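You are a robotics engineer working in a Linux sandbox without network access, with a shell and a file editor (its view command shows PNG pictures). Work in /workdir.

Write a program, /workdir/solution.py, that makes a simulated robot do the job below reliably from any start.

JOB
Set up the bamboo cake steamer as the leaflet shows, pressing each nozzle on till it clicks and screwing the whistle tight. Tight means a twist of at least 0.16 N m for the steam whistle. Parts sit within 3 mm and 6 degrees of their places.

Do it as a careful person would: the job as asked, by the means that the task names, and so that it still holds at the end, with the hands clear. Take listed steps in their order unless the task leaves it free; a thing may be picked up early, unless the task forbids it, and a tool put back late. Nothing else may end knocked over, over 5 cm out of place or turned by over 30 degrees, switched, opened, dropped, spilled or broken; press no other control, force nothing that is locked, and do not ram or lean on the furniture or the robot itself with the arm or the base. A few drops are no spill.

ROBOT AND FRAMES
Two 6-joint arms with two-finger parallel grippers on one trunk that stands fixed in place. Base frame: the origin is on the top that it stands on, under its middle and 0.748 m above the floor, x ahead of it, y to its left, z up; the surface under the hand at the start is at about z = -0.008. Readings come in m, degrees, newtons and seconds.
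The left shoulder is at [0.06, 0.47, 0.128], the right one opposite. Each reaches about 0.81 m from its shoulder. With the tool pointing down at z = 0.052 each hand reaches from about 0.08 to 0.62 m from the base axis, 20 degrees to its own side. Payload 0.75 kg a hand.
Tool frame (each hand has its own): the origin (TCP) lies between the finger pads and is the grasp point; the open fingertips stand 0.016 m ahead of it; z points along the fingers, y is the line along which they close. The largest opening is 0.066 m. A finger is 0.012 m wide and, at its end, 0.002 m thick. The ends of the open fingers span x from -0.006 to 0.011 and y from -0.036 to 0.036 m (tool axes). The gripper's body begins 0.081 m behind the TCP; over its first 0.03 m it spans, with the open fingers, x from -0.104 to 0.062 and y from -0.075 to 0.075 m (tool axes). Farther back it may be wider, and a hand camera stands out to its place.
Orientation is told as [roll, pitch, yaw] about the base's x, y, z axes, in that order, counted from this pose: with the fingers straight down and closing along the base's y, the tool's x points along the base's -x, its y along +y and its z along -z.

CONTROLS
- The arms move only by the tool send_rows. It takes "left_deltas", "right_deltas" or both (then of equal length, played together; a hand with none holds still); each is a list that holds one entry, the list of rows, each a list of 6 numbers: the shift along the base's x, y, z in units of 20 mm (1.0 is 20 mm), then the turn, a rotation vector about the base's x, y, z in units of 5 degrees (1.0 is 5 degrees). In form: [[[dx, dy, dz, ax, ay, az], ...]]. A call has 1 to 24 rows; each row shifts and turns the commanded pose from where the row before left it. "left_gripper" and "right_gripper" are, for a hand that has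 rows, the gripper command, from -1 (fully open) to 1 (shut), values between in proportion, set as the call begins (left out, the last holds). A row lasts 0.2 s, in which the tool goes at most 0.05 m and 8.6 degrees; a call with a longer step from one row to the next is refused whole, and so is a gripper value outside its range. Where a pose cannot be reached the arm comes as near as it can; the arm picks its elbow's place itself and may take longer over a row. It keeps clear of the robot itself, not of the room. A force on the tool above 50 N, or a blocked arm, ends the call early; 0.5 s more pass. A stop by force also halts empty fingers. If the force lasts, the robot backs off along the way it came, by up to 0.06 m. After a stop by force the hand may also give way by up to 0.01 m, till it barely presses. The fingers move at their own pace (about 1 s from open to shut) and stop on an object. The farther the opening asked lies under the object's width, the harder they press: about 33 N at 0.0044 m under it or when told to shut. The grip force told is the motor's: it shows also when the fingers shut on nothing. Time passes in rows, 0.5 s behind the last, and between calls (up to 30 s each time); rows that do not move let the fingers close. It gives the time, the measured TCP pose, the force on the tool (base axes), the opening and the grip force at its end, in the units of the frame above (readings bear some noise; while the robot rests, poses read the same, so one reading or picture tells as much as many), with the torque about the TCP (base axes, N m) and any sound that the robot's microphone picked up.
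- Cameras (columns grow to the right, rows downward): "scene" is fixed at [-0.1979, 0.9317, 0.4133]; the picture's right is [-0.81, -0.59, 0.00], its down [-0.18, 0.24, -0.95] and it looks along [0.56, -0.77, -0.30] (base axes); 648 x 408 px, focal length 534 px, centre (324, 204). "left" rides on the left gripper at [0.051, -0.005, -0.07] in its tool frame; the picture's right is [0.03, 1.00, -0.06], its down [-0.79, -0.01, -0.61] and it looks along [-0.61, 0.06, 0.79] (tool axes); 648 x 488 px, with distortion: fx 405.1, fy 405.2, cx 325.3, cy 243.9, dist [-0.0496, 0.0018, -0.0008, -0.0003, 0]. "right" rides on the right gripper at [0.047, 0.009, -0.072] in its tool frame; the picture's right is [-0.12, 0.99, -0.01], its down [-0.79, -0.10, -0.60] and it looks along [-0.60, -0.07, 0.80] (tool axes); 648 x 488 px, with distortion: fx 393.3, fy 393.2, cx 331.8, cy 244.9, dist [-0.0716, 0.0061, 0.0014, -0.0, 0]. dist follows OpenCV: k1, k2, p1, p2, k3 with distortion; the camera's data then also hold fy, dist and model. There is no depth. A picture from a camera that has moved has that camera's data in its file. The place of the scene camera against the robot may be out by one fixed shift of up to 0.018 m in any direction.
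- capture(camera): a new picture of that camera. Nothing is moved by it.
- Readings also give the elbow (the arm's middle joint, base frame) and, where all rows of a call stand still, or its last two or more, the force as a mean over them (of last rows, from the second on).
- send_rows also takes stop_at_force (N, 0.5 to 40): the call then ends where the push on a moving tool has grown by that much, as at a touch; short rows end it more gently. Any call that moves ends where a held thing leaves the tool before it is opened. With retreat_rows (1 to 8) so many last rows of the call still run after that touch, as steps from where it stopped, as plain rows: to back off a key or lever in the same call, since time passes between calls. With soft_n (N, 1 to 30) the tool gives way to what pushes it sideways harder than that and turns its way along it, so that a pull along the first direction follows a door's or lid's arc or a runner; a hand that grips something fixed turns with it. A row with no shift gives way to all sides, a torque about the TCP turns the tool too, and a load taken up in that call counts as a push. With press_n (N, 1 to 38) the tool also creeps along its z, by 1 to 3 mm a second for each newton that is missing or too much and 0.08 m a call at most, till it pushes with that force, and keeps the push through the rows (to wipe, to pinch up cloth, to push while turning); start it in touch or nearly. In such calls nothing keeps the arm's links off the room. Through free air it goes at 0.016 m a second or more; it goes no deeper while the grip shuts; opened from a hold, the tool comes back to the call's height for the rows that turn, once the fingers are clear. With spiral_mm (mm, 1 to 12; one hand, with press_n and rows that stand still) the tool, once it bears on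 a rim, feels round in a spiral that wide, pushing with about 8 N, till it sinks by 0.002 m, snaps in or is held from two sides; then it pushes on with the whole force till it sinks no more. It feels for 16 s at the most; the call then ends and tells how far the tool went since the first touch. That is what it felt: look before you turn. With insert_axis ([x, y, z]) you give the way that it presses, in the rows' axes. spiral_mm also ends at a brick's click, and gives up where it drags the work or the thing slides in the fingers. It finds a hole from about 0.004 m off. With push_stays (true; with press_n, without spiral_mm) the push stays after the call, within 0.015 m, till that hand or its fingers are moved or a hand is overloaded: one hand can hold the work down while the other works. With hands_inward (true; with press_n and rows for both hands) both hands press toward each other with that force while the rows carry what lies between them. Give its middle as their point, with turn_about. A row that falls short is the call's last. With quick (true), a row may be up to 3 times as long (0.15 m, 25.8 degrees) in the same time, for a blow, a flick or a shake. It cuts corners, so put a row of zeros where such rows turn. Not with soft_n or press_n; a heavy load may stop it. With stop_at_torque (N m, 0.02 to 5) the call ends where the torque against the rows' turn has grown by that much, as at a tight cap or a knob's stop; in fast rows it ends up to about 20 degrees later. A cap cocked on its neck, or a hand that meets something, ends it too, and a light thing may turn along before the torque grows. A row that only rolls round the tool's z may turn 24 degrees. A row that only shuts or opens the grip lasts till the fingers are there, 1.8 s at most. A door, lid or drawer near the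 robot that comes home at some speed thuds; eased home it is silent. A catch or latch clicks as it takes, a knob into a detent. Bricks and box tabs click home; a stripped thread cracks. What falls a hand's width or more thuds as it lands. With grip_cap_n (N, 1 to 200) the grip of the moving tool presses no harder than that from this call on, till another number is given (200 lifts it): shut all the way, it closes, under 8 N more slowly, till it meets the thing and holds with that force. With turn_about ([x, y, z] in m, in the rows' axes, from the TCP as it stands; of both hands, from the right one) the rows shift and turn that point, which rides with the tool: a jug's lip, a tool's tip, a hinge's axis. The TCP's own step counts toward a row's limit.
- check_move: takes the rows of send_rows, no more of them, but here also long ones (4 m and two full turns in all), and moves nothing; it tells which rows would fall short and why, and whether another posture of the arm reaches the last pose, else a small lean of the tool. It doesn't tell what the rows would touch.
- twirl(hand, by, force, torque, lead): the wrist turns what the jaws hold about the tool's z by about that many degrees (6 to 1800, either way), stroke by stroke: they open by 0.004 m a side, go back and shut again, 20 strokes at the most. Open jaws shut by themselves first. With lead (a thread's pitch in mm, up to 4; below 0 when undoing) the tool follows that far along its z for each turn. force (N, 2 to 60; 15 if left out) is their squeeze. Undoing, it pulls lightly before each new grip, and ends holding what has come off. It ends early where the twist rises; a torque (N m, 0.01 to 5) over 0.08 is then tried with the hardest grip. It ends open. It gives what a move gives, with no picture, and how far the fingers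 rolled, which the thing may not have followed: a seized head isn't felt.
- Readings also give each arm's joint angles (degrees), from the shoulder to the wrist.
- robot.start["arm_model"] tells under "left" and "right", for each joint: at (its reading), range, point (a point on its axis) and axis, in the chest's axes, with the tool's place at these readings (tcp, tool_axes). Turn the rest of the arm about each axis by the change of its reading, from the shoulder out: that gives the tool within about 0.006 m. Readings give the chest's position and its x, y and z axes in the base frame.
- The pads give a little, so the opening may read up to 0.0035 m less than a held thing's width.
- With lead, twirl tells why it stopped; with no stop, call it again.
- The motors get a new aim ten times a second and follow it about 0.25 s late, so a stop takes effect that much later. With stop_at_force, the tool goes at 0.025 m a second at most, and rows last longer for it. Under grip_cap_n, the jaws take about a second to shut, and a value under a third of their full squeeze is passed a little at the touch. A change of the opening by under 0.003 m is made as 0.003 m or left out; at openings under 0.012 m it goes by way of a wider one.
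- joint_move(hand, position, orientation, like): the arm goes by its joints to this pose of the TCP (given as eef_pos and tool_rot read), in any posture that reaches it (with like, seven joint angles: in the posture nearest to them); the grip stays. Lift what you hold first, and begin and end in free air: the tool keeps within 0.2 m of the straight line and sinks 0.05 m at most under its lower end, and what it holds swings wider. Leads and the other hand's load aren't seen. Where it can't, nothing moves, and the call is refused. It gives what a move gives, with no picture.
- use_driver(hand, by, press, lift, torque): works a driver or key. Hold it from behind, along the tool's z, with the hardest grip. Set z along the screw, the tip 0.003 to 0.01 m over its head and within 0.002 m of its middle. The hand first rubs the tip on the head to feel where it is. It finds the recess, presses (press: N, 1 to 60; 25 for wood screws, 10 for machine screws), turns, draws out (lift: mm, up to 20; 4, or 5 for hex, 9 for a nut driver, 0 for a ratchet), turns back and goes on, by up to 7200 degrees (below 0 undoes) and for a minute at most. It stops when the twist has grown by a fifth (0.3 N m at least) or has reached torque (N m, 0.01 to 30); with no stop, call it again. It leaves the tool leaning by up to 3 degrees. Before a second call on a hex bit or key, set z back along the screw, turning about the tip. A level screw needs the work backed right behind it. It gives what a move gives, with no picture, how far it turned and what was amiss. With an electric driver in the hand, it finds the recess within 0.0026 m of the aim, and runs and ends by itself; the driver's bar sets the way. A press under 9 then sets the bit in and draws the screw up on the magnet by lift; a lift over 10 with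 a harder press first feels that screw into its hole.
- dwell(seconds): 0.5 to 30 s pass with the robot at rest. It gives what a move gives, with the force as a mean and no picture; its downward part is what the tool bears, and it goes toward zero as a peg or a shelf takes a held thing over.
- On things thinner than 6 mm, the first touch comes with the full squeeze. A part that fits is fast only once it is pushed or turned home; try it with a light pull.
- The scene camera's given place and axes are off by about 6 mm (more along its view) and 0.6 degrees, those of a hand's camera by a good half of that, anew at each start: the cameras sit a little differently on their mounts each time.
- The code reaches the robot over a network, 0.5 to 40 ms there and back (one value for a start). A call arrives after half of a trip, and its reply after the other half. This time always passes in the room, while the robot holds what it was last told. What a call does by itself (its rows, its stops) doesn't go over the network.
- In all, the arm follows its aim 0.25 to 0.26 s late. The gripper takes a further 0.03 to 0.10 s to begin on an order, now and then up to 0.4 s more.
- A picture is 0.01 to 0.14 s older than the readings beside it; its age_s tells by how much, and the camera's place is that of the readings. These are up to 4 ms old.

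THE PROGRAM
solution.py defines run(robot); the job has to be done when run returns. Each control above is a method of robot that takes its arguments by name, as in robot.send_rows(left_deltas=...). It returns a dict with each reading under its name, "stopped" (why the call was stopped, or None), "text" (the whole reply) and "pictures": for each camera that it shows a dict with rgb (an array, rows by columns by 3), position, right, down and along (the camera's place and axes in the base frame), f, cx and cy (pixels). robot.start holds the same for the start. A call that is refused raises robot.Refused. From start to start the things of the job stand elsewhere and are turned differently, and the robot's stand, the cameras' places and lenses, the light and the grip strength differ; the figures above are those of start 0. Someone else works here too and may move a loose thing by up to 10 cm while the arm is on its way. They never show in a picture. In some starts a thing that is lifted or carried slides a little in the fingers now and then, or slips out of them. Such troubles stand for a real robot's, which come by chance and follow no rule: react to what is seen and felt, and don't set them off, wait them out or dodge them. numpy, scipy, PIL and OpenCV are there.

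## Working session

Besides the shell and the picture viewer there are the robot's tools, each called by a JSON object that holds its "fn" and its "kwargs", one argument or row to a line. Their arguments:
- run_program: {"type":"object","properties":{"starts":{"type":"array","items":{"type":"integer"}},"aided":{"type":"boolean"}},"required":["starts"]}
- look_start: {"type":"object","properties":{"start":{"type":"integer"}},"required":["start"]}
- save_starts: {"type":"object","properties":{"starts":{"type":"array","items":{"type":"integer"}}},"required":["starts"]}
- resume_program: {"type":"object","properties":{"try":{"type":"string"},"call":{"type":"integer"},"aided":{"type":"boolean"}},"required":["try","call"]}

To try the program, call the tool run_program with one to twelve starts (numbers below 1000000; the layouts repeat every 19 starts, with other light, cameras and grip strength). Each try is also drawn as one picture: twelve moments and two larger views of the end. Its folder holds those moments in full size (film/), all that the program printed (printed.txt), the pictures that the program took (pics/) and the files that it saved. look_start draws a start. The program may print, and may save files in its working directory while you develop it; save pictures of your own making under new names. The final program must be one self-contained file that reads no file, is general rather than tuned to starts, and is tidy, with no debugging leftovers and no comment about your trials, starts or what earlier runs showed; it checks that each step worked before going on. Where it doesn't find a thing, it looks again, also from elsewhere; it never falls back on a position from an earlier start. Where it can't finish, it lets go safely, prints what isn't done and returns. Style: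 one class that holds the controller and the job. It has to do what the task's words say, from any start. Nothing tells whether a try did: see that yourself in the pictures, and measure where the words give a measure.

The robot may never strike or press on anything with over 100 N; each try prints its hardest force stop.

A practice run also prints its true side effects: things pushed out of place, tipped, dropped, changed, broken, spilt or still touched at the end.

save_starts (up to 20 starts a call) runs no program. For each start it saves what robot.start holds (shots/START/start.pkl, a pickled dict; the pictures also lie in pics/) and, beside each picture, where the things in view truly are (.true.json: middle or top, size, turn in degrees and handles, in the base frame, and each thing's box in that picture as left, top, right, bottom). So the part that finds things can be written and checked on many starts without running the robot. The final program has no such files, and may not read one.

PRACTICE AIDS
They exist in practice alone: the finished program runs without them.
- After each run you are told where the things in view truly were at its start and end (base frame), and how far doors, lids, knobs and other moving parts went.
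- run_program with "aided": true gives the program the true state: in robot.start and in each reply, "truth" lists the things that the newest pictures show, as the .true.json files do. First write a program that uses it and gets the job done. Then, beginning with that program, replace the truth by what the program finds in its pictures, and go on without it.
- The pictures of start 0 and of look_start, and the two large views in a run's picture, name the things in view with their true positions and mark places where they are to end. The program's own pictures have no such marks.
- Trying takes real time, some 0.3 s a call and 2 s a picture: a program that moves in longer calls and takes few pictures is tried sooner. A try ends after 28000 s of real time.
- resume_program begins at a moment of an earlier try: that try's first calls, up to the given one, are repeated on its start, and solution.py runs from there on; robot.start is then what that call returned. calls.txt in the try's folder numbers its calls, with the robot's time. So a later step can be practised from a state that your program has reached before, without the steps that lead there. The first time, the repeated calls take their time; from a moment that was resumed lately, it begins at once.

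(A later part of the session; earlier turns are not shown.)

```bash
cd /workdir && for d in runs/025*; do echo $d; grep -h "SETBACK\|INJECT\|NOTE\|EVENT.*[^p]$\|PLAN [ntsl][a-z]* \[.*\] [1-9][0-9]* st" $d/dev.txt | cut -c1-100; done
```

```text
runs/025_start101
[216] INJECT nozzle
[218] SETBACK the nozzle slipped out of the fingers
[340] INJECT tube
[342] SETBACK the tube slipped out of the fingers
[344] PLAN tube [ 297 -407 -171] 90 st 3 r tilt 0 via [  60 -264] 90
[346] SETBACK the tube isn't where it was
[346] PLAN tube [ 297 -406    9] 90 st 3 r tilt 45
[348] SETBACK the tube isn't where it was
[348] PLAN tube [ 296 -406 -171] 90 st 3 r tilt 5 via [  60 -264] 90
[350] SETBACK the tube isn't where it was
[350] PLAN tube [ 297 -407    9] 90 st 3 r tilt 45
[352] SETBACK the tube isn't where it was
[352] PLAN tube [ 297 -406 -170] 90 st 3 r tilt 0 via [  60 -264] 90
[354] SETBACK the tube isn't where it was
[354] PLAN tube [ 297 -407    9] 90 st 3 r tilt 45
[356] SETBACK the tube isn't where it was
[356] PLAN tube [ 297 -406 -171] 90 st 3 r tilt 5 via [  60 -174] 90
[358] SETBACK the tube isn't where it was
[358] PLAN tube [ 297 -407    9] 90 st 3 r tilt 45
[453] INJECT strainer
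[455] SETBACK the strainer slipped out of the fingers
[458]  check strainer NOTE m0.00 q0.00 [ 0.  0.  0. -0.  0.  0.]
[458]  check strainer NOTE m0.00 q0.00 [ 0. -0.  0. -0.  0.  0.]
[458]  check strainer NOTE m0.00 q0.00 [ 0. -0.  0. -0.  0.  0.]
[458]  check strainer NOTE m0.00 q0.00 [ 0. -0.  0. -0.  0.  0.]
[460]  check strainer NOTE m0.00 q0.00 [ 0. -0.  0.  0.  0.  0.]
[460]  check strainer NOTE m0.00 q0.00 [ 0. -0.  0.  0.  0.  0.]
[460]  check strainer NOTE m0.00 q0.00 [ 0. -0.  0.  0.  0.  0.]
[460]  check strainer NOTE m0.00 q0.00 [ 0. -0.  0.  0.  0.  0.]
[462]  check strainer NOTE m0.00 q0.00 [-0.  0. -0. -0.  0. -0.]
[462]  check strainer NOTE m0.00 q0.00 [ 0.  0.  0. -0.  0. -0.]
[462]  check strainer NOTE m0.00 q0.00 [ 0. -0.  0. -0.  0. -0.]
[462]  check strainer NOTE m0.00 q0.00 [-0.  0. -0. -0.  0. -0.]
[464]  check strainer NOTE m0.00 q0.00 [-0. -0.  0.  0.  0. -0.]
[464]  check strainer NOTE m0.00 q0.00 [-0.  0.  0.  0.  0. -0.]
[464]  check strainer NOTE m0.00 q0.00 [-0. -0.  0.  0.  0. -0.]
[464]  check strainer NOTE m0.00 q0.00 [-0. -0.  0.  0.  0. -0.]
[467]  check strainer NOTE m0.00 q0.00 [ 0.  0. -0.  0.  0. -0.]
[467]  check strainer NOTE m0.00 q0.00 [-0.  0.  0.  0.  0. -0.]
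[467]  check strainer NOTE m0.00 q0.00 [ 0.  0.  0.  0.  0. -0.]
[467]  check strainer NOTE m0.00 q0.00 [ 0.  0.  0.  0.  0. -0.]
[470]  check strainer NOTE m0.00 q0.00 [ 0. -0.  0. -0.  0. -0.]
[470]  check strainer NOTE m0.00 q0.00 [ 0. -0.  0. -0.  0. -0.]
[470]  check strainer NOTE m0.00 q0.00 [ 0. -0.  0. -0.  0. -0.]
[470]  check strainer NOTE m0.00 q0.00 [ 0.  0.  0. -0.  0. -0.]
[495]  check strainer NOTE m0.00 q0.00 [ 0.  0.  0.  0. -0.  0.]
[495]  check strainer NOTE m0.00 q0.00 [ 0.  0.  0.  0. -0.  0.]
[495]  check strainer NOTE m0.00 q0.00 [ 0. -0. -0.  0. -0.  0.]
[498]  check strainer NOTE m0.00 q0.00 [ 0.  0.  0. -0. -0.  0.]
[498]  check strainer NOTE m0.00 q0.00 [ 0.  0.  0. -0. -0.  0.]
[498]  check strainer NOTE m0.00 q0.00 [-0.  0.  0. -0. -0.  0.]
[500]  check strainer NOTE m0.00 q0.00 [-0. -0.  0.  0.  0. -0.]
[500]  check strainer NOTE m0.00 q0.00 [ 0.  0.  0.  0.  0. -0.]
[500]  check strainer NOTE m0.00 q0.00 [-0.  0.  0.  0.  0. -0.]
[503]  check strainer NOTE m0.00 q0.00 [ 0. -0. -0.  0.  0.  0.]
[503]  check strainer NOTE m0.00 q0.00 [ 0. -0. -0.  0.  0.  0.]
[503]  check strainer NOTE m0.00 q0.00 [ 0. -0. -0.  0.  0.  0.]
[505]  check strainer NOTE m0.00 q0.00 [ 0.  0.  0.  0. -0.  0.]
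[505]  check strainer NOTE m0.00 q0.00 [ 0.  0.  0.  0. -0.  0.]
[505]  check strainer NOTE m0.00 q0.00 [ 0.  0. -0.  0. -0.  0.]
[509]  check strainer NOTE m0.00 q0.00 [-0. -0.  0.  0.  0.  0.]
[509]  check strainer NOTE m0.00 q0.00 [0. 0. 0. 0. 0. 0.]
[509]  check strainer NOTE m0.00 q0.00 [ 0. -0.  0.  0.  0.  0.]
[533]  check strainer NOTE m0.00 q0.00 [ 0.  0.  0.  0. -0. -0.]
[533]  check strainer NOTE m0.00 q0.00 [ 0.  0. -0.  0. -0. -0.]
[535]  check strainer NOTE m0.00 q0.00 [-0.  0.  0. -0.  0. -0.]
[535]  check strainer NOTE m0.00 q0.00 [-0.  0. -0. -0.  0. -0.]
[537]  check strainer NOTE m0.00 q0.00 [-0.  0.  0. -0. -0.  0.]
[537]  check strainer NOTE m0.00 q0.00 [ 0.  0.  0. -0. -0.  0.]
[540]  check strainer NOTE m0.00 q0.00 [ 0. -0.  0.  0.  0.  0.]
[540]  check strainer NOTE m0.00 q0.00 [-0. -0.  0.  0.  0.  0.]
[542]  check strainer NOTE m0.06 q0.23 [-1.  -1.9 -1.1  0.3  0.2 -0. ]
[542]  check strainer NOTE m0.09 q0.20 [-1.4  0.6  0.7 -0.   0.1  0. ]
[544]  check strainer NOTE m0.00 q0.00 [ 0. -0.  0. -0.  0. -0.]
[544]  check strainer NOTE m0.00 q0.00 [ 0. -0.  0. -0.  0. -0.]
[567]  check strainer NOTE m0.00 q0.00 [ 0. -0.  0.  0.  0. -0.]
[570]  check strainer NOTE m0.00 q0.00 [-0.  0.  0.  0. -0.  0.]
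[573]  check strainer NOTE m0.00 q0.00 [ 0. -0.  0.  0. -0. -0.]
[575]  check strainer NOTE m0.00 q0.00 [-0. -0. -0.  0.  0. -0.]
[577]  check strainer NOTE m0.06 q0.18 [ 1.4  1.3  0.3  0.  -0.1 -0. ]
[580]  check strainer NOTE m0.00 q0.00 [ 0. -0. -0.  0. -0.  0.]
[583]  check strainer NOTE m0.00 q0.00 [ 0. -0.  0. -0. -0. -0.]
[586]  check strainer NOTE m0.00 q0.00 [ 0.  0.  0. -0. -0.  0.]
[589]  check strainer NOTE m0.00 q0.00 [ 0. -0. -0. -0.  0.  0.]
[591]  check strainer NOTE m0.00 q0.00 [ 0.  0.  0.  0.  0. -0.]
[594]  check strainer NOTE m0.00 q0.00 [ 0. -0.  0. -0.  0.  0.]
[597]  check strainer NOTE m0.00 q0.00 [ 0. -0.  0. -0. -0.  0.]
[599]  check strainer NOTE m0.00 q0.00 [ 0.  0. -0. -0.  0.  0.]
[601]  check strainer NOTE m0.00 q0.00 [-0.  0.  0. -0. -0. -0.]
[604]  check strainer NOTE m0.00 q0.00 [-0.  0.  0.  0. -0. -0.]
[607]  check strainer NOTE m0.00 q0.00 [ 0. -0.  0.  0. -0. -0.]
[610]  check strainer NOTE m0.06 q0.17 [-0.9  0.3 -0.2  0.  -0.  -0. ]
[613]  check strainer NOTE m0.00 q0.00 [-0. -0.  0. -0.  0. -0.]
[616]  check strainer NOTE m0.00 q0.00 [ 0.  0.  0.  0.  0. -0.]
[618]  check strainer NOTE m0.00 q0.00 [ 0.  0.  0. -0.  0. -0.]
[618] SETBACK no strainer is to be seen
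[621]  check strainer NOTE m0.00 q0.00 [ 0. -0.  0. -0. -0. -0.]
[623]  check strainer NOTE m0.00 q0.00 [ 0.  0. -0.  0.  0. -0.]
[626]  check strainer NOTE m0.00 q0.00 [ 0.  0.  0.  0. -0. -0.]
[628]  check strainer NOTE m0.00 q0.00 [-0. -0. -0. -0.  0.  0.]
[631]  check strainer NOTE m0.00 q0.00 [ 0.  0.  0. -0.  0. -0.]
[634]  check strainer NOTE m0.00 q0.00 [-0. -0. -0. -0.  0. -0.]
[637]  check strainer NOTE m0.00 q0.00 [ 0.  0. -0. -0.  0.  0.]
[639]  check strainer NOTE m0.00 q0.00 [ 0.  0.  0.  0. -0.  0.]
[642]  check strainer NOTE m0.00 q0.00 [-0.  0.  0.  0.  0. -0.]
[645]  check strainer NOTE m0.00 q0.00 [ 0.  0.  0.  0. -0. -0.]
[648]  check strainer NOTE m0.00 q0.20 [ 0.1 -2.1 -1.5  0.2 -0.1 -0. ]
[648] PLAN strainer [ 443 -166   13] 150 st 3 r tilt 10 via [  75 -144] 106
[650] SETBACK the strainer isn't where it was
[652]  check strainer NOTE m0.00 q0.00 [-0. -0.  0. -0. -0.  0.]
[654]  check strainer NOTE m0.06 q0.18 [ 0.2 -0.8  0.   0.1 -0.1  0. ]
[656]  check strainer NOTE m0.00 q0.00 [-0.  0. -0.  0.  0.  0.]
[658]  check strainer NOTE m0.00 q0.15 [ 0.  -2.1 -0.1 -0.  -0.1  0. ]
[660]  check strainer NOTE m0.03 q0.10 [ 0.5 -1.   0.3  0.   0.   0. ]
[663]  check strainer NOTE m0.00 q0.00 [ 0.  0.  0.  0. -0.  0.]
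[665]  check strainer NOTE m0.00 q0.00 [0. 0. 0. 0. 0. 0.]
[667]  check strainer NOTE m0.00 q0.00 [-0.  0.  0. -0.  0.  0.]
[670]  check strainer NOTE m0.00 q0.00 [-0.  0.  0.  0. -0.  0.]
[673]  check strainer NOTE m0.00 q0.00 [-0.  0.  0. -0. -0.  0.]
[676]  check strainer NOTE m0.00 q0.00 [ 0.  0.  0.  0.  0. -0.]
[679]  check strainer NOTE m0.00 q0.00 [-0.  0.  0. -0.  0.  0.]
[681]  check strainer NOTE m0.00 q0.00 [-0. -0.  0. -0.  0.  0.]
[683]  check strainer NOTE m0.00 q0.00 [0. 0. 0. 0. 0. 0.]
[686]  check strainer NOTE m0.00 q0.00 [-0.  0.  0. -0. -0.  0.]
[689]  check strainer NOTE m0.00 q0.00 [ 0.  0.  0.  0. -0.  0.]
[692]  check strainer NOTE m0.00 q0.00 [ 0. -0. -0.  0.  0.  0.]
[694]  check strainer NOTE m0.00 q0.00 [-0. -0. -0.  0. -0. -0.]
[697]  check strainer NOTE m0.06 q0.20 [ 0.2  0.4 -0.1  0.  -0.  -0. ]
[699]  check strainer NOTE m0.00 q0.00 [-0.  0.  0. -0. -0. -0.]
[699] SETBACK no strainer is to be seen
[702]  check strainer NOTE m0.00 q0.00 [ 0. -0.  0. -0. -0. -0.]
[704]  check strainer NOTE m0.02 q0.14 [-0.8 -0.8 -0.1 -0.  -0.   0. ]
[704] PLAN strainer [335 -64 -98] 12 st 3 r tilt 17
[706] SETBACK the strainer isn't where it was
[708]  check strainer NOTE m0.05 q0.20 [ 0.8 -0.2 -0.1 -0.   0.   0. ]
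[710]  check strainer NOTE m0.04 q0.12 [-1.1 -1.8 -0.6 -0.1  0.  -0. ]
[712]  check strainer NOTE m0.06 q0.12 [-0.5  0.9  0.8  0.1  0.   0. ]
[714]  check strainer NOTE m0.04 q0.12 [ 1.1  1.  -0.3  0.1 -0.   0. ]
[717]  check strainer NOTE m0.05 q0.21 [ 0.7 -0.6  0.1 -0.  -0.   0. ]
[721]  check strainer NOTE m0.00 q0.00 [ 0. -0.  0. -0.  0. -0.]
[725]  check strainer NOTE m0.00 q0.00 [-0.  0.  0. -0. -0.  0.]
[728]  check strainer NOTE m0.00 q0.00 [ 0.  0.  0. -0. -0.  0.]
[730]  check strainer NOTE m0.00 q0.00 [ 0. -0. -0. -0. -0.  0.]
[733]  check strainer NOTE m0.00 q0.00 [-0. -0.  0. -0.  0.  0.]
[736]  check strainer NOTE m0.00 q0.00 [ 0. -0. -0.  0. -0. -0.]
[739]  check strainer NOTE m0.00 q0.13 [0.4 1.  0.1 0.  0.  0. ]
[739] PLAN strainer [ 171 -239 -172] 136 st 3 r tilt 26 via [  60 -234] 106
[741] SETBACK the strainer isn't where it was
[743]  check strainer NOTE m0.00 q0.00 [ 0.  0.  0. -0. -0.  0.]
[743] PLAN strainer [157 -16  76] 106 st 3 l tilt 46
[747] SETBACK the strainer isn't where it was
[750]  check strainer NOTE m0.00 q0.00 [-0.  0. -0. -0.  0. -0.]
[753]  check strainer NOTE m0.00 q0.00 [-0. -0.  0. -0. -0. -0.]
[755]  check strainer NOTE m0.00 q0.00 [-0.  0.  0. -0.  0.  0.]
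[758]  check strainer NOTE m0.00 q0.00 [ 0.  0. -0. -0. -0.  0.]
[760]  check strainer NOTE m0.05 q0.22 [-0.2 -0.4 -0.1 -0.   0.   0. ]
[764]  check strainer NOTE m0.00 q0.00 [ 0. -0.  0.  0.  0.  0.]
[766]  check strainer NOTE m0.00 q0.00 [ 0.  0.  0.  0.  0. -0.]
[768]  check strainer NOTE m0.00 q0.00 [ 0.  0.  0. -0. -0. -0.]
[770]  check strainer NOTE m0.00 q0.00 [-0. -0.  0.  0. -0. -0.]
[773]  check strainer NOTE m0.00 q0.00 [ 0.  0.  0. -0.  0.  0.]
[776]  check strainer NOTE m0.00 q0.00 [-0.  0. -0. -0.  0.  0.]
[779]  check strainer NOTE m0.00 q0.00 [ 0. -0.  0.  0.  0.  0.]
[781]  check strainer NOTE m0.00 q0.00 [-0.  0. -0.  0.  0.  0.]
[784]  check strainer NOTE m0.00 q0.00 [ 0.  0. -0. -0. -0.  0.]
[788]  check strainer NOTE m0.00 q0.00 [-0.  0.  0. -0.  0.  0.]
[791]  check strainer NOTE m0.00 q0.00 [ 0. -0. -0. -0. -0.  0.]
[794]  check strainer NOTE m0.00 q0.00 [0. 0. 0. 0. 0. 0.]
[796]  check strainer NOTE m0.00 q0.00 [ 0.  0.  0. -0. -0.  0.]
[800]  check strainer NOTE m0.06 q0.12 [ 0.7 -1.2 -0.4 -0.  -0.   0. ]
[802]  check strainer NOTE m0.00 q0.00 [ 0. -0. -0. -0.  0.  0.]
[802] SETBACK no strainer is to be seen
[805]  check strainer NOTE m0.00 q0.00 [ 0. -0.  0.  0.  0.  0.]
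[807]  check strainer NOTE m0.00 q0.00 [-0. -0.  0. -0. -0. -0.]
[810]  check strainer NOTE m0.00 q0.00 [ 0. -0.  0. -0.  0.  0.]
[813]  check strainer NOTE m0.00 q0.00 [-0.  0.  0. -0.  0. -0.]
[816]  check strainer NOTE m0.00 q0.00 [-0. -0. -0.  0.  0. -0.]
[818]  check strainer NOTE m0.02 q0.13 [ 1.4 -0.6 -0.2  0.1  0.   0. ]
[821]  check strainer NOTE m0.00 q0.00 [-0.  0.  0. -0. -0. -0.]
[823]  check strainer NOTE m0.00 q0.00 [ 0. -0.  0. -0. -0. -0.]
[826]  check strainer NOTE m0.00 q0.00 [ 0.  0.  0.  0. -0.  0.]
[828]  check strainer NOTE m0.02 q0.15 [-0.  -0.2 -0.1 -0.  -0.   0. ]
[830]  check strainer NOTE m0.00 q0.00 [-0. -0.  0.  0. -0.  0.]
[833]  check strainer NOTE m0.00 q0.00 [ 0.  0. -0. -0. -0.  0.]
[835]  check strainer NOTE m0.00 q0.00 [ 0. -0.  0. -0. -0.  0.]
[838]  check strainer NOTE m0.00 q0.00 [ 0. -0.  0. -0. -0. -0.]
[841]  check strainer NOTE m0.00 q0.00 [ 0. -0.  0.  0.  0.  0.]
[843]  check strainer NOTE m0.00 q0.00 [ 0. -0. -0.  0.  0.  0.]
[846]  check strainer NOTE m0.00 q0.00 [-0. -0.  0. -0. -0. -0.]
[848]  check strainer NOTE m0.00 q0.00 [0. 0. 0. 0. 0. 0.]
[851]  check strainer NOTE m0.00 q0.00 [ 0. -0.  0.  0.  0.  0.]
[854]  check strainer NOTE m0.00 q0.00 [-0. -0.  0.  0.  0.  0.]
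[854] SETBACK no strainer is to be seen
[857]  check strainer NOTE m0.00 q0.00 [-0. -0. -0. -0. -0.  0.]
[860]  check strainer NOTE m0.00 q0.00 [ 0. -0. -0.  0. -0.  0.]
[863]  check strainer NOTE m0.03 q0.13 [-1.1  0.4  0.3 -0.2 -0.  -0. ]
[865]  check strainer NOTE m0.00 q0.00 [ 0. -0.  0. -0. -0.  0.]
[868]  check strainer NOTE m0.00 q0.00 [-0. -0.  0. -0. -0. -0.]
[870]  check strainer NOTE m0.00 q0.00 [ 0. -0.  0. -0.  0.  0.]
[873]  check strainer NOTE m0.00 q0.00 [ 0.  0. -0.  0. -0.  0.]
[875]  check strainer NOTE m0.00 q0.00 [ 0. -0. -0.  0. -0.  0.]
[878]  check strainer NOTE m0.00 q0.00 [ 0. -0. -0. -0.  0.  0.]
[881]  check strainer NOTE m0.00 q0.00 [ 0. -0.  0. -0.  0. -0.]
[883]  check strainer NOTE m0.00 q0.00 [ 0. -0. -0. -0. -0. -0.]
[886]  check strainer NOTE m0.00 q0.00 [ 0.  0.  0.  0. -0. -0.]
[889]  check strainer NOTE m0.00 q0.00 [ 0.  0.  0.  0.  0. -0.]
[893]  check strainer NOTE m0.12 q0.24 [-1.4 -0.9  0.3  0.  -0.   0. ]
[895]  check strainer NOTE m0.10 q0.24 [ 1.6 -0.6  0.2 -0.2  0.3  0. ]
[897]  check strainer NOTE m0.00 q0.00 [0. 0. 0. 0. 0. 0.]
[900]  check strainer NOTE m0.00 q0.00 [-0.  0.  0.  0.  0. -0.]
[903]  check strainer NOTE m0.00 q0.00 [ 0.  0.  0.  0. -0. -0.]
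[906]  check strainer NOTE m0.00 q0.00 [-0. -0. -0. -0.  0.  0.]
[909]  check strainer NOTE m0.00 q0.00 [-0. -0. -0.  0.  0. -0.]
[909] SETBACK no strainer is to be seen
[912]  check strainer NOTE m0.00 q0.00 [-0. -0.  0. -0. -0. -0.]
[916]  check strainer NOTE m0.00 q0.00 [-0.  0. -0.  0.  0. -0.]
[918]  check strainer NOTE m0.00 q0.00 [ 0.  0.  0. -0. -0.  0.]
[920]  check strainer NOTE m0.00 q0.00 [ 0.  0. -0.  0. -0.  0.]
[923]  check strainer NOTE m0.00 q0.00 [ 0.  0.  0. -0. -0. -0.]
[925]  check strainer NOTE m0.00 q0.00 [-0.  0.  0. -0.  0.  0.]
[929]  check strainer NOTE m0.00 q0.12 [ 0.8  0.  -0.2 -0.1 -0.1 -0. ]
[929] PLAN strainer [ 485 -292  -52] 141 st 3 r tilt 26 via [  75 -144] 106
[932] SETBACK the strainer isn't where it was
[934]  check strainer NOTE m0.00 q0.00 [-0.  0. -0. -0. -0. -0.]
[936]  check strainer NOTE m0.00 q0.00 [ 0. -0. -0. -0. -0. -0.]
[938]  check strainer NOTE m0.00 q0.00 [-0.  0. -0.  0. -0. -0.]
[941]  check strainer NOTE m0.00 q0.00 [ 0. -0.  0.  0. -0. -0.]
[943]  check strainer NOTE m0.00 q0.00 [ 0. -0.  0.  0.  0.  0.]
[946]  check strainer NOTE m0.00 q0.00 [ 0. -0.  0. -0.  0.  0.]
[949]  check strainer NOTE m0.00 q0.00 [ 0.  0. -0.  0.  0.  0.]
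[951]  check strainer NOTE m0.00 q0.00 [-0. -0.  0. -0. -0.  0.]
[953]  check strainer NOTE m0.00 q0.00 [-0.  0.  0.  0.  0.  0.]
[956]  check strainer NOTE m0.00 q0.00 [ 0. -0.  0.  0. -0.  0.]
[958]  check strainer NOTE m0.00 q0.00 [ 0. -0. -0. -0. -0.  0.]
[961]  check strainer NOTE m0.00 q0.00 [-0. -0.  0.  0.  0. -0.]
[964]  check strainer NOTE m0.00 q0.00 [ 0.  0.  0. -0.  0.  0.]
[966]  check strainer NOTE m0.00 q0.00 [ 0.  0.  0. -0. -0. -0.]
[968]  check strainer NOTE m0.01 q0.21 [-0.8 -0.9  0.1 -0.  -0.   0. ]
< truncated lines 240-352 >
.... -0.]
[499]  check strainer NOTE m0.00 q0.00 [-0. -0. -0. -0.  0. -0.]
[499]  check strainer NOTE m0.00 q0.00 [-0. -0. -0. -0.  0. -0.]
[499]  check strainer NOTE m0.00 q0.00 [ 0. -0. -0. -0.  0. -0.]
[499]  check strainer NOTE m0.00 q0.00 [-0. -0.  0. -0.  0. -0.]
[522]  check strainer NOTE m0.00 q0.00 [-0.  0. -0. -0.  0. -0.]
[522]  check strainer NOTE m0.00 q0.00 [ 0.  0. -0. -0.  0. -0.]
[522]  check strainer NOTE m0.00 q0.00 [ 0.  0. -0. -0.  0. -0.]
[525]  check strainer NOTE m0.00 q0.00 [ 0. -0.  0. -0. -0. -0.]
[525]  check strainer NOTE m0.00 q0.00 [ 0.  0.  0. -0. -0. -0.]
[525]  check strainer NOTE m0.00 q0.00 [ 0.  0.  0. -0. -0. -0.]
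[528]  check strainer NOTE m0.00 q0.00 [ 0.  0.  0.  0. -0. -0.]
[528]  check strainer NOTE m0.00 q0.00 [ 0.  0.  0.  0. -0. -0.]
[528]  check strainer NOTE m0.00 q0.00 [-0.  0.  0.  0. -0. -0.]
[530]  check strainer NOTE m0.00 q0.00 [ 0. -0. -0.  0.  0. -0.]
[530]  check strainer NOTE m0.00 q0.00 [ 0. -0. -0.  0.  0. -0.]
[530]  check strainer NOTE m0.00 q0.00 [ 0. -0.  0.  0.  0. -0.]
[532]  check strainer NOTE m0.00 q0.00 [ 0.  0. -0. -0.  0. -0.]
[532]  check strainer NOTE m0.00 q0.00 [ 0.  0.  0. -0.  0. -0.]
[532]  check strainer NOTE m0.00 q0.00 [ 0.  0. -0. -0.  0. -0.]
[536]  check strainer NOTE m0.00 q0.00 [ 0. -0.  0. -0. -0.  0.]
[536]  check strainer NOTE m0.00 q0.00 [ 0. -0.  0. -0. -0.  0.]
[536]  check strainer NOTE m0.00 q0.00 [ 0.  0.  0. -0. -0.  0.]
[560]  check strainer NOTE m0.00 q0.00 [ 0. -0. -0. -0. -0. -0.]
[560]  check strainer NOTE m0.00 q0.00 [-0. -0. -0. -0. -0. -0.]
[562]  check strainer NOTE m0.14 q0.20 [ 0.5 -0.  -0.1  0.  -0.   0. ]
[562]  check strainer NOTE m0.07 q0.21 [ 0.3 -1.  -0.8  0.2  0.  -0. ]
[566]  check strainer NOTE m0.00 q0.00 [ 0.  0.  0. -0.  0. -0.]
[566]  check strainer NOTE m0.00 q0.00 [-0. -0.  0. -0.  0. -0.]
[569]  check strainer NOTE m0.00 q0.00 [ 0. -0.  0. -0.  0. -0.]
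[569]  check strainer NOTE m0.00 q0.00 [ 0. -0.  0. -0.  0. -0.]
[593]  check strainer NOTE m0.00 q0.00 [ 0. -0. -0.  0.  0. -0.]
[596]  check strainer NOTE m0.00 q0.00 [-0.  0. -0. -0.  0.  0.]
[600]  check strainer NOTE m0.00 q0.00 [ 0. -0.  0. -0.  0. -0.]
[604]  check strainer NOTE m0.00 q0.00 [-0. -0.  0.  0.  0. -0.]
[607]  check strainer NOTE m0.00 q0.00 [ 0. -0.  0. -0. -0.  0.]
[610]  check strainer NOTE m0.04 q0.15 [-0.3  0.5 -0.1  0.   0.1  0. ]
[612]  check strainer NOTE m0.00 q0.00 [ 0.  0.  0. -0.  0.  0.]
[615]  check strainer NOTE m0.00 q0.00 [0. 0. 0. 0. 0. 0.]
[619]  check strainer NOTE m0.06 q0.19 [ 0.8 -0.   0.2 -0.  -0.  -0. ]
[622]  check strainer NOTE m0.00 q0.00 [ 0.  0.  0. -0. -0.  0.]
[625]  check strainer NOTE m0.00 q0.00 [-0. -0.  0. -0. -0.  0.]
[628]  check strainer NOTE m0.00 q0.00 [ 0. -0.  0.  0. -0. -0.]
[630]  check strainer NOTE m0.00 q0.00 [ 0.  0.  0. -0. -0.  0.]
[633]  check strainer NOTE m0.00 q0.00 [0. 0. 0. 0. 0. 0.]
[636]  check strainer NOTE m0.00 q0.00 [ 0.  0. -0.  0. -0. -0.]
[639]  check strainer NOTE m0.07 q0.24 [-0.3  0.  -0.1  0.3  0.1 -0. ]
[642]  check strainer NOTE m0.00 q0.00 [ 0. -0. -0. -0. -0.  0.]
[645]  check strainer NOTE m0.00 q0.00 [ 0.  0.  0. -0.  0.  0.]
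[648]  check strainer NOTE m0.00 q0.00 [ 0. -0. -0.  0. -0. -0.]
[650]  check strainer NOTE m0.00 q0.00 [ 0. -0. -0.  0. -0.  0.]
[650] SETBACK no strainer is to be seen
[653]  check strainer NOTE m0.00 q0.00 [ 0.  0.  0.  0. -0. -0.]
[656]  check strainer NOTE m0.00 q0.00 [-0.  0.  0. -0.  0. -0.]
[659]  check strainer NOTE m0.00 q0.00 [ 0. -0. -0. -0.  0. -0.]
[662]  check strainer NOTE m0.00 q0.00 [ 0.  0.  0. -0.  0. -0.]
[665]  check strainer NOTE m0.00 q0.00 [ 0. -0.  0. -0. -0. -0.]
[668]  check strainer NOTE m0.18 q0.34 [ 1.2  0.5 -0.8 -0.2  0.3  0. ]
[671]  check strainer NOTE m0.00 q0.00 [ 0.  0.  0. -0.  0. -0.]
[674]  check strainer NOTE m0.00 q0.00 [-0.  0.  0. -0. -0.  0.]
[676]  check strainer NOTE m0.00 q0.00 [-0.  0.  0. -0. -0.  0.]
[678]  check strainer NOTE m0.00 q0.00 [ 0.  0.  0. -0. -0. -0.]
[681]  check strainer NOTE m0.00 q0.00 [-0.  0.  0.  0. -0.  0.]
[683]  check strainer NOTE m0.00 q0.00 [ 0. -0. -0.  0.  0. -0.]
[686]  check strainer NOTE m0.00 q0.00 [-0.  0.  0.  0.  0.  0.]
[690]  check strainer NOTE m0.00 q0.00 [ 0.  0.  0. -0. -0.  0.]
[692]  check strainer NOTE m0.00 q0.00 [ 0.  0.  0.  0.  0. -0.]
[696]  check strainer NOTE m0.00 q0.09 [ 0.2 -0.4 -0.1  0.1  0.1  0. ]
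[696] PLAN strainer [ 200 -107  -93] 106 st 3 r tilt 46
[699] SETBACK the strainer isn't where it was
[701]  check strainer NOTE m0.00 q0.00 [ 0. -0.  0.  0. -0. -0.]
[703]  check strainer NOTE m0.07 q0.20 [-1.3 -0.6 -0.4 -0.   0.1  0. ]
[705]  check strainer NOTE m0.00 q0.00 [ 0.  0.  0. -0. -0. -0.]
[708]  check strainer NOTE m0.04 q0.09 [ 0.1  1.  -0.4 -0.1 -0.   0. ]
[710]  check strainer NOTE m0.00 q0.00 [ 0. -0.  0.  0. -0. -0.]
[712]  check strainer NOTE m0.33 q0.53 [ 1.2 -0.4 -0.2 -0.1 -0.1 -0. ]
[714]  check strainer NOTE m0.00 q0.00 [ 0.  0.  0. -0.  0.  0.]
[717]  check strainer NOTE m0.00 q0.00 [-0.  0. -0. -0.  0. -0.]
[720]  check strainer NOTE m0.00 q0.00 [ 0. -0.  0. -0.  0. -0.]
[722]  check strainer NOTE m0.00 q0.00 [ 0. -0.  0.  0. -0.  0.]
[725]  check strainer NOTE m0.00 q0.00 [ 0.  0.  0. -0.  0. -0.]
[728]  check strainer NOTE m0.00 q0.00 [ 0.  0.  0. -0.  0.  0.]
[731]  check strainer NOTE m0.00 q0.00 [ 0.  0.  0. -0.  0.  0.]
[733]  check strainer NOTE m0.00 q0.00 [ 0.  0.  0.  0. -0. -0.]
[736]  check strainer NOTE m0.00 q0.00 [ 0.  0.  0.  0. -0.  0.]
[738]  check strainer NOTE m0.00 q0.00 [ 0. -0.  0. -0.  0. -0.]
[740]  check strainer NOTE m0.00 q0.00 [-0.  0.  0. -0. -0. -0.]
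[743]  check strainer NOTE m0.07 q0.18 [ 0.7  0.5 -0.1 -0.1 -0.   0. ]
[746]  check strainer NOTE m0.00 q0.00 [ 0.  0. -0.  0.  0. -0.]
[749]  check strainer NOTE m0.00 q0.00 [-0.  0.  0. -0.  0.  0.]
[749] SETBACK no strainer is to be seen
[751]  check strainer NOTE m0.00 q0.00 [0. 0. 0. 0. 0. 0.]
[753]  check strainer NOTE m0.07 q0.27 [ 2.1  0.4 -0.2  0.   0.   0. ]
[757]  check strainer NOTE m0.00 q0.00 [ 0.  0. -0.  0.  0.  0.]
[759]  check strainer NOTE m0.00 q0.00 [-0. -0.  0.  0.  0. -0.]
[761]  check strainer NOTE m0.00 q0.00 [-0. -0. -0.  0.  0. -0.]
[764]  check strainer NOTE m0.00 q0.00 [-0.  0.  0.  0. -0. -0.]
[766]  check strainer NOTE m0.11 q0.23 [ 0.6  0.2  0.3 -0.2 -0.2  0. ]
[769]  check strainer NOTE m0.00 q0.00 [ 0. -0.  0. -0. -0. -0.]
[771]  check strainer NOTE m0.00 q0.00 [ 0.  0.  0.  0. -0. -0.]
[773]  check strainer NOTE m0.05 q0.11 [ 0.4  0.3 -0.1  0.  -0.1  0. ]
[777]  check strainer NOTE m0.00 q0.00 [0. 0. 0. 0. 0. 0.]
[780]  check strainer NOTE m0.00 q0.00 [-0. -0.  0.  0. -0. -0.]
[783]  check strainer NOTE m0.00 q0.00 [-0.  0.  0.  0. -0.  0.]
[786]  check strainer NOTE m0.00 q0.00 [-0.  0.  0.  0. -0. -0.]
[790]  check strainer NOTE m0.00 q0.00 [ 0. -0.  0. -0.  0. -0.]
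[794]  check strainer NOTE m0.06 q0.09 [-0.4 -1.   0.5 -0.  -0.  -0. ]
[797]  check strainer NOTE m0.00 q0.00 [-0.  0.  0.  0. -0.  0.]
[800]  check strainer NOTE m0.10 q0.26 [-1.  -0.8 -1.  -0.1 -0.2  0. ]
[802]  check strainer NOTE m0.00 q0.00 [ 0.  0. -0.  0.  0.  0.]
[805]  check strainer NOTE m0.00 q0.00 [-0.  0.  0. -0. -0.  0.]
[805] SETBACK no strainer is to be seen
[807]  check strainer NOTE m0.00 q0.00 [ 0.  0.  0. -0.  0.  0.]
[810]  check strainer NOTE m0.00 q0.00 [ 0. -0.  0. -0. -0.  0.]
[813]  check strainer NOTE m0.00 q0.00 [-0. -0. -0. -0. -0. -0.]
[816]  check strainer NOTE m0.00 q0.00 [ 0. -0.  0. -0.  0. -0.]
[820]  check strainer NOTE m0.00 q0.07 [ 0.5  0.1  0.   0.  -0.   0. ]
[822]  check strainer NOTE m0.00 q0.00 [ 0. -0. -0.  0.  0.  0.]
[824]  check strainer NOTE m0.00 q0.00 [ 0. -0. -0.  0.  0.  0.]
[826]  check strainer NOTE m0.00 q0.00 [ 0.  0. -0. -0.  0. -0.]
[829]  check strainer NOTE m0.00 q0.00 [0. 0. 0. 0. 0. 0.]
[832]  check strainer NOTE m0.00 q0.00 [ 0.  0.  0.  0.  0. -0.]
[835]  check strainer NOTE m0.00 q0.00 [ 0. -0.  0.  0.  0.  0.]
[838]  check strainer NOTE m0.00 q0.00 [ 0. -0.  0. -0.  0. -0.]
[841]  check strainer NOTE m0.00 q0.00 [ 0.  0.  0.  0. -0. -0.]
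[844]  check strainer NOTE m0.00 q0.00 [-0. -0. -0.  0. -0. -0.]
[846]  check strainer NOTE m0.00 q0.00 [ 0. -0.  0.  0.  0. -0.]
[850]  check strainer NOTE m0.00 q0.12 [-1.1  0.2  0.3  0.  -0.  -0. ]
[850] PLAN strainer [343 -18  13] 19 st 3 r tilt 10
[854] SETBACK the strainer isn't where it was
[856]  check strainer NOTE m0.04 q0.23 [ 1.3  0.7  0.7 -0.4  0.3  0. ]
[856] PLAN strainer [ 200 -107  -94] 106 st 3 r tilt 6 via [  75 -144] 106
[873] SETBACK the strainer isn't where it was
[875]  check strainer NOTE m0.00 q0.00 [ 0.  0.  0. -0. -0.  0.]
[878]  check strainer NOTE m0.02 q0.11 [-0.9 -0.8  0.1  0.  -0.   0. ]
[880]  check strainer NOTE m0.00 q0.06 [ 0.3  1.1  0.4 -0.1  0.  -0. ]
[882]  check strainer NOTE m0.00 q0.00 [ 0.  0.  0.  0. -0.  0.]
[885]  check strainer NOTE m0.00 q0.00 [ 0. -0.  0. -0.  0. -0.]
[888]  check strainer NOTE m0.00 q0.00 [ 0. -0.  0. -0. -0. -0.]
[891]  check strainer NOTE m0.00 q0.00 [ 0. -0.  0.  0.  0.  0.]
[893]  check strainer NOTE m0.00 q0.00 [ 0. -0.  0.  0.  0. -0.]
[896]  check strainer NOTE m0.00 q0.00 [ 0. -0. -0. -0.  0. -0.]
[899]  check strainer NOTE m0.10 q0.27 [-0.3 -1.1 -0.9  0.1  0.  -0. ]
[902]  check strainer NOTE m0.00 q0.00 [-0.  0. -0. -0. -0. -0.]
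[904]  check strainer NOTE m0.00 q0.00 [ 0. -0.  0. -0. -0. -0.]
[907]  check strainer NOTE m0.00 q0.00 [ 0. -0. -0.  0.  0.  0.]
[910]  check strainer NOTE m0.00 q0.00 [ 0. -0. -0.  0.  0. -0.]
[913]  check strainer NOTE m0.03 q0.17 [-0.7  2.1 -1.   0.1 -0.  -0. ]
[916]  check strainer NOTE m0.00 q0.00 [ 0. -0.  0.  0. -0.  0.]
[919]  check strainer NOTE m0.00 q0.00 [ 0.  0.  0.  0. -0.  0.]
[921]  check strainer NOTE m0.00 q0.00 [ 0.  0.  0. -0. -0.  0.]
[923]  check strainer NOTE m0.06 q0.12 [-0.7  1.5  0.3 -0.1 -0.1 -0. ]
[927]  check strainer NOTE m0.00 q0.00 [ 0. -0.  0.  0. -0.  0.]
[927] SETBACK no strainer is to be seen
[929]  check strainer NOTE m0.06 q0.19 [ 0.5  0.7 -0.5 -0.1 -0.   0. ]
[932]  check strainer NOTE m0.00 q0.00 [ 0.  0.  0.  0.  0. -0.]
[935]  check strainer NOTE m0.07 q0.14 [ 0.9  1.5  0.4 -0.   0.2 -0. ]
[937]  check strainer NOTE m0.00 q0.00 [ 0. -0.  0.  0.  0.  0.]
[940]  check strainer NOTE m0.00 q0.00 [ 0.  0.  0.  0. -0.  0.]
[943]  check strainer NOTE m0.00 q0.00 [ 0.  0.  0.  0. -0.  0.]
[946]  check strainer NOTE m0.00 q0.00 [ 0. -0.  0. -0.  0.  0.]
[949]  check strainer NOTE m0.00 q0.00 [ 0. -0.  0. -0.  0. -0.]
[952]  check strainer NOTE m0.00 q0.00 [-0.  0.  0. -0. -0. -0.]
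[955]  check strainer NOTE m0.00 q0.00 [ 0.  0.  0. -0. -0.  0.]
[959]  check strainer NOTE m0.00 q0.00 [ 0.  0.  0.  0.  0. -0.]
[963]  check strainer NOTE m0.00 q0.00 [-0.  0. -0.  0.  0. -0.]
[965]  check strainer NOTE m0.00 q0.00 [ 0.  0.  0.  0. -0.  0.]
[968]  check strainer NOTE m0.00 q0.00 [-0.  0.  0.  0. -0. -0.]
[970]  check strainer NOTE m0.00 q0.00 [ 0. -0. -0.  0. -0. -0.]
[973]  check strainer NOTE m0.00 q0.00 [ 0.  0.  0. -0. -0.  0.]
[976]  check strainer NOTE m0.00 q0.00 [ 0.  0. -0. -0. -0.  0.]
[979]  check strainer NOTE m0.00 q0.00 [ 0. -0. -0.  0.  0. -0.]
[981]  check strainer NOTE m0.00 q0.00 [-0.  0.  0. -0. -0.  0.]
[984]  check strainer NOTE m0.00 q0.00 [-0.  0.  0. -0.  0.  0.]
[984] SETBACK no strainer is to be seen
[987]  check strainer NOTE m0.00 q0.00 [-0. -0.  0. -0. -0.  0.]
[989]  check strainer NOTE m0.04 q0.21 [ 0.2 -0.4  0.1  0.   0.   0. ]
[991]  check strainer NOTE m0.00 q0.00 [ 0. -0.  0. -0. -0.  0.]
[994]  check strainer NOTE m0.00 q0.00 [-0.  0.  0. -0.  0.  0.]
[998]  check strainer NOTE m0.04 q0.12 [ 0.  -0.9  0.6  0.   0.1 -0. ]
[1002]  check strainer NOTE m0.00 q0.00 [ 0.  0.  0. -0.  0. -0.]
[1005]  check strainer NOTE m0.00 q0.00 [-0.  0. -0.  0.  0.  0.]
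[1008]  check strainer NOTE m0.00 q0.00 [ 0.  0.  0. -0. -0. -0.]
[1011]  check strainer NOTE m0.00 q0.00 [ 0.  0. -0.  0.  0. -0.]
[1014]  check strainer NOTE m0.05 q0.10 [-0.2 -0.5 -0.   0.1 -0.   0. ]
[1017]  check strainer NOTE m0.00 q0.00 [ 0.  0.  0. -0. -0. -0.]
[1020]  check strainer NOTE m0.00 q0.00 [ 0. -0. -0. -0.  0. -0.]
[1023]  check strainer NOTE m0.00 q0.00 [ 0. -0. -0. -0.  0.  0.]
[1023] PLAN strainer [  74 -143   46] 106 st 3 l tilt 46
[1027] SETBACK the strainer isn't where it was
[1031]  check strainer NOTE m0.00 q0.00 [-0.  0.  0. -0. -0. -0.]
[1033]  check strainer NOTE m0.00 q0.00 [ 0.  0.  0.  0. -0.  0.]
[1035]  check strainer NOTE m0.00 q0.00 [-0. -0.  0. -0. -0. -0.]
[1037]  check strainer NOTE m0.00 q0.00 [ 0. -0.  0. -0. -0. -0.]
[1040]  check strainer NOTE m0.37 q0.55 [-1.4  1.2  0.  -0.  -0.  -0. ]
[1040] PLAN strainer [ 332  -18 -237] 12 st 3 r tilt 9
[1043] SETBACK the strainer isn't where it was
[1046]  check strainer NOTE m0.00 q0.08 [-0.4 -0.5  0.1 -0.1 -0.2  0. ]
[1048]  check strainer NOTE m0.01 q0.21 [-0.1 -1.3 -0.   0.1 -0.1  0. ]
[1051]  check strainer NOTE m0.02 q0.05 [-0.4  0.4  0.2 -0.   0.   0. ]
[1054]  check strainer NOTE m0.00 q0.08 [ 0.4  0.8 -0.1 -0.   0.   0. ]
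[1056]  check strainer NOTE m0.00 q0.00 [ 0. -0. -0. -0. -0.  0.]
[1059]  check strainer NOTE m0.00 q0.00 [ 0. -0.  0. -0. -0.  0.]
[1061]  check strainer NOTE m0.05 q0.24 [-0.1  0.2  0.4  0.1  0.3 -0. ]
[1064]  check strainer NOTE m0.00 q0.00 [ 0.  0.  0. -0.  0. -0.]
[1067]  check strainer NOTE m0.00 q0.00 [ 0.  0.  0. -0.  0.  0.]
[1070]  check strainer NOTE m0.00 q0.00 [ 0. -0.  0. -0. -0. -0.]
[1073]  check strainer NOTE m0.00 q0.00 [-0.  0.  0.  0.  0.  0.]
[1075]  check strainer NOTE m0.00 q0.00 [ 0.  0.  0.  0. -0. -0.]
[1078]  check strainer NOTE m0.00 q0.05 [ 0.3 -0.2  0.3 -0.1 -0.   0. ]
[1080]  check strainer NOTE m0.00 q0.00 [ 0. -0. -0. -0. -0.  0.]
[1083]  check strainer NOTE m0.00 q0.00 [-0. -0.  0.  0.  0. -0.]
[1085]  check strainer NOTE m0.00 q0.00 [ 0. -0. -0. -0.  0.  0.]
[1087]  check strainer NOTE m0.00 q0.00 [-0.  0.  0. -0.  0. -0.]
[1090]  check strainer NOTE m0.04 q0.17 [ 2.3 -0.  -0.3 -0.2  0.1  0. ]
[1092]  check strainer NOTE m0.00 q0.00 [ 0.  0.  0.  0.  0. -0.]
[1094]  check strainer NOTE m0.00 q0.00 [ 0.  0.  0. -0. -0.  0.]
[1094] SETBACK no strainer is to be seen
[1097]  check strainer NOTE m0.00 q0.00 [ 0.  0. -0. -0. -0.  0.]
[1100]  check strainer NOTE m0.00 q0.00 [ 0.  0.  0.  0. -0. -0.]
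[1103]  check strainer NOTE m0.04 q0.17 [-0.7 -0.6 -0.1  0.  -0.  -0. ]
[1106]  check strainer NOTE m0.00 q0.00 [ 0.  0. -0. -0.  0.  0.]
[1108]  check strainer NOTE m0.00 q0.00 [ 0.  0. -0. -0.  0.  0.]
[1110]  check strainer NOTE m0.00 q0.00 [-0. -0. -0. -0. -0.  0.]
[1113]  check strainer NOTE m0.00 q0.00 [-0.  0.  0. -0.  0. -0.]
[1115]  check strainer NOTE m0.00 q0.09 [ 0.9 -0.9 -0.3  0.   0.  -0. ]
[1118]  check strainer NOTE m0.00 q0.00 [-0.  0. -0. -0. -0.  0.]
[1122]  check strainer NOTE m0.00 q0.00 [ 0.  0.  0.  0. -0.  0.]
[1125]  check strainer NOTE m0.00 q0.00 [ 0. -0.  0.  0. -0.  0.]
[1128]  check strainer NOTE m0.00 q0.00 [ 0.  0.  0.  0. -0. -0.]
[1128] PLAN strainer [ 230  427 -172] 147 st 3 l tilt 26 via [ 60 155] 106
[1130] SETBACK the strainer isn't where it was
```

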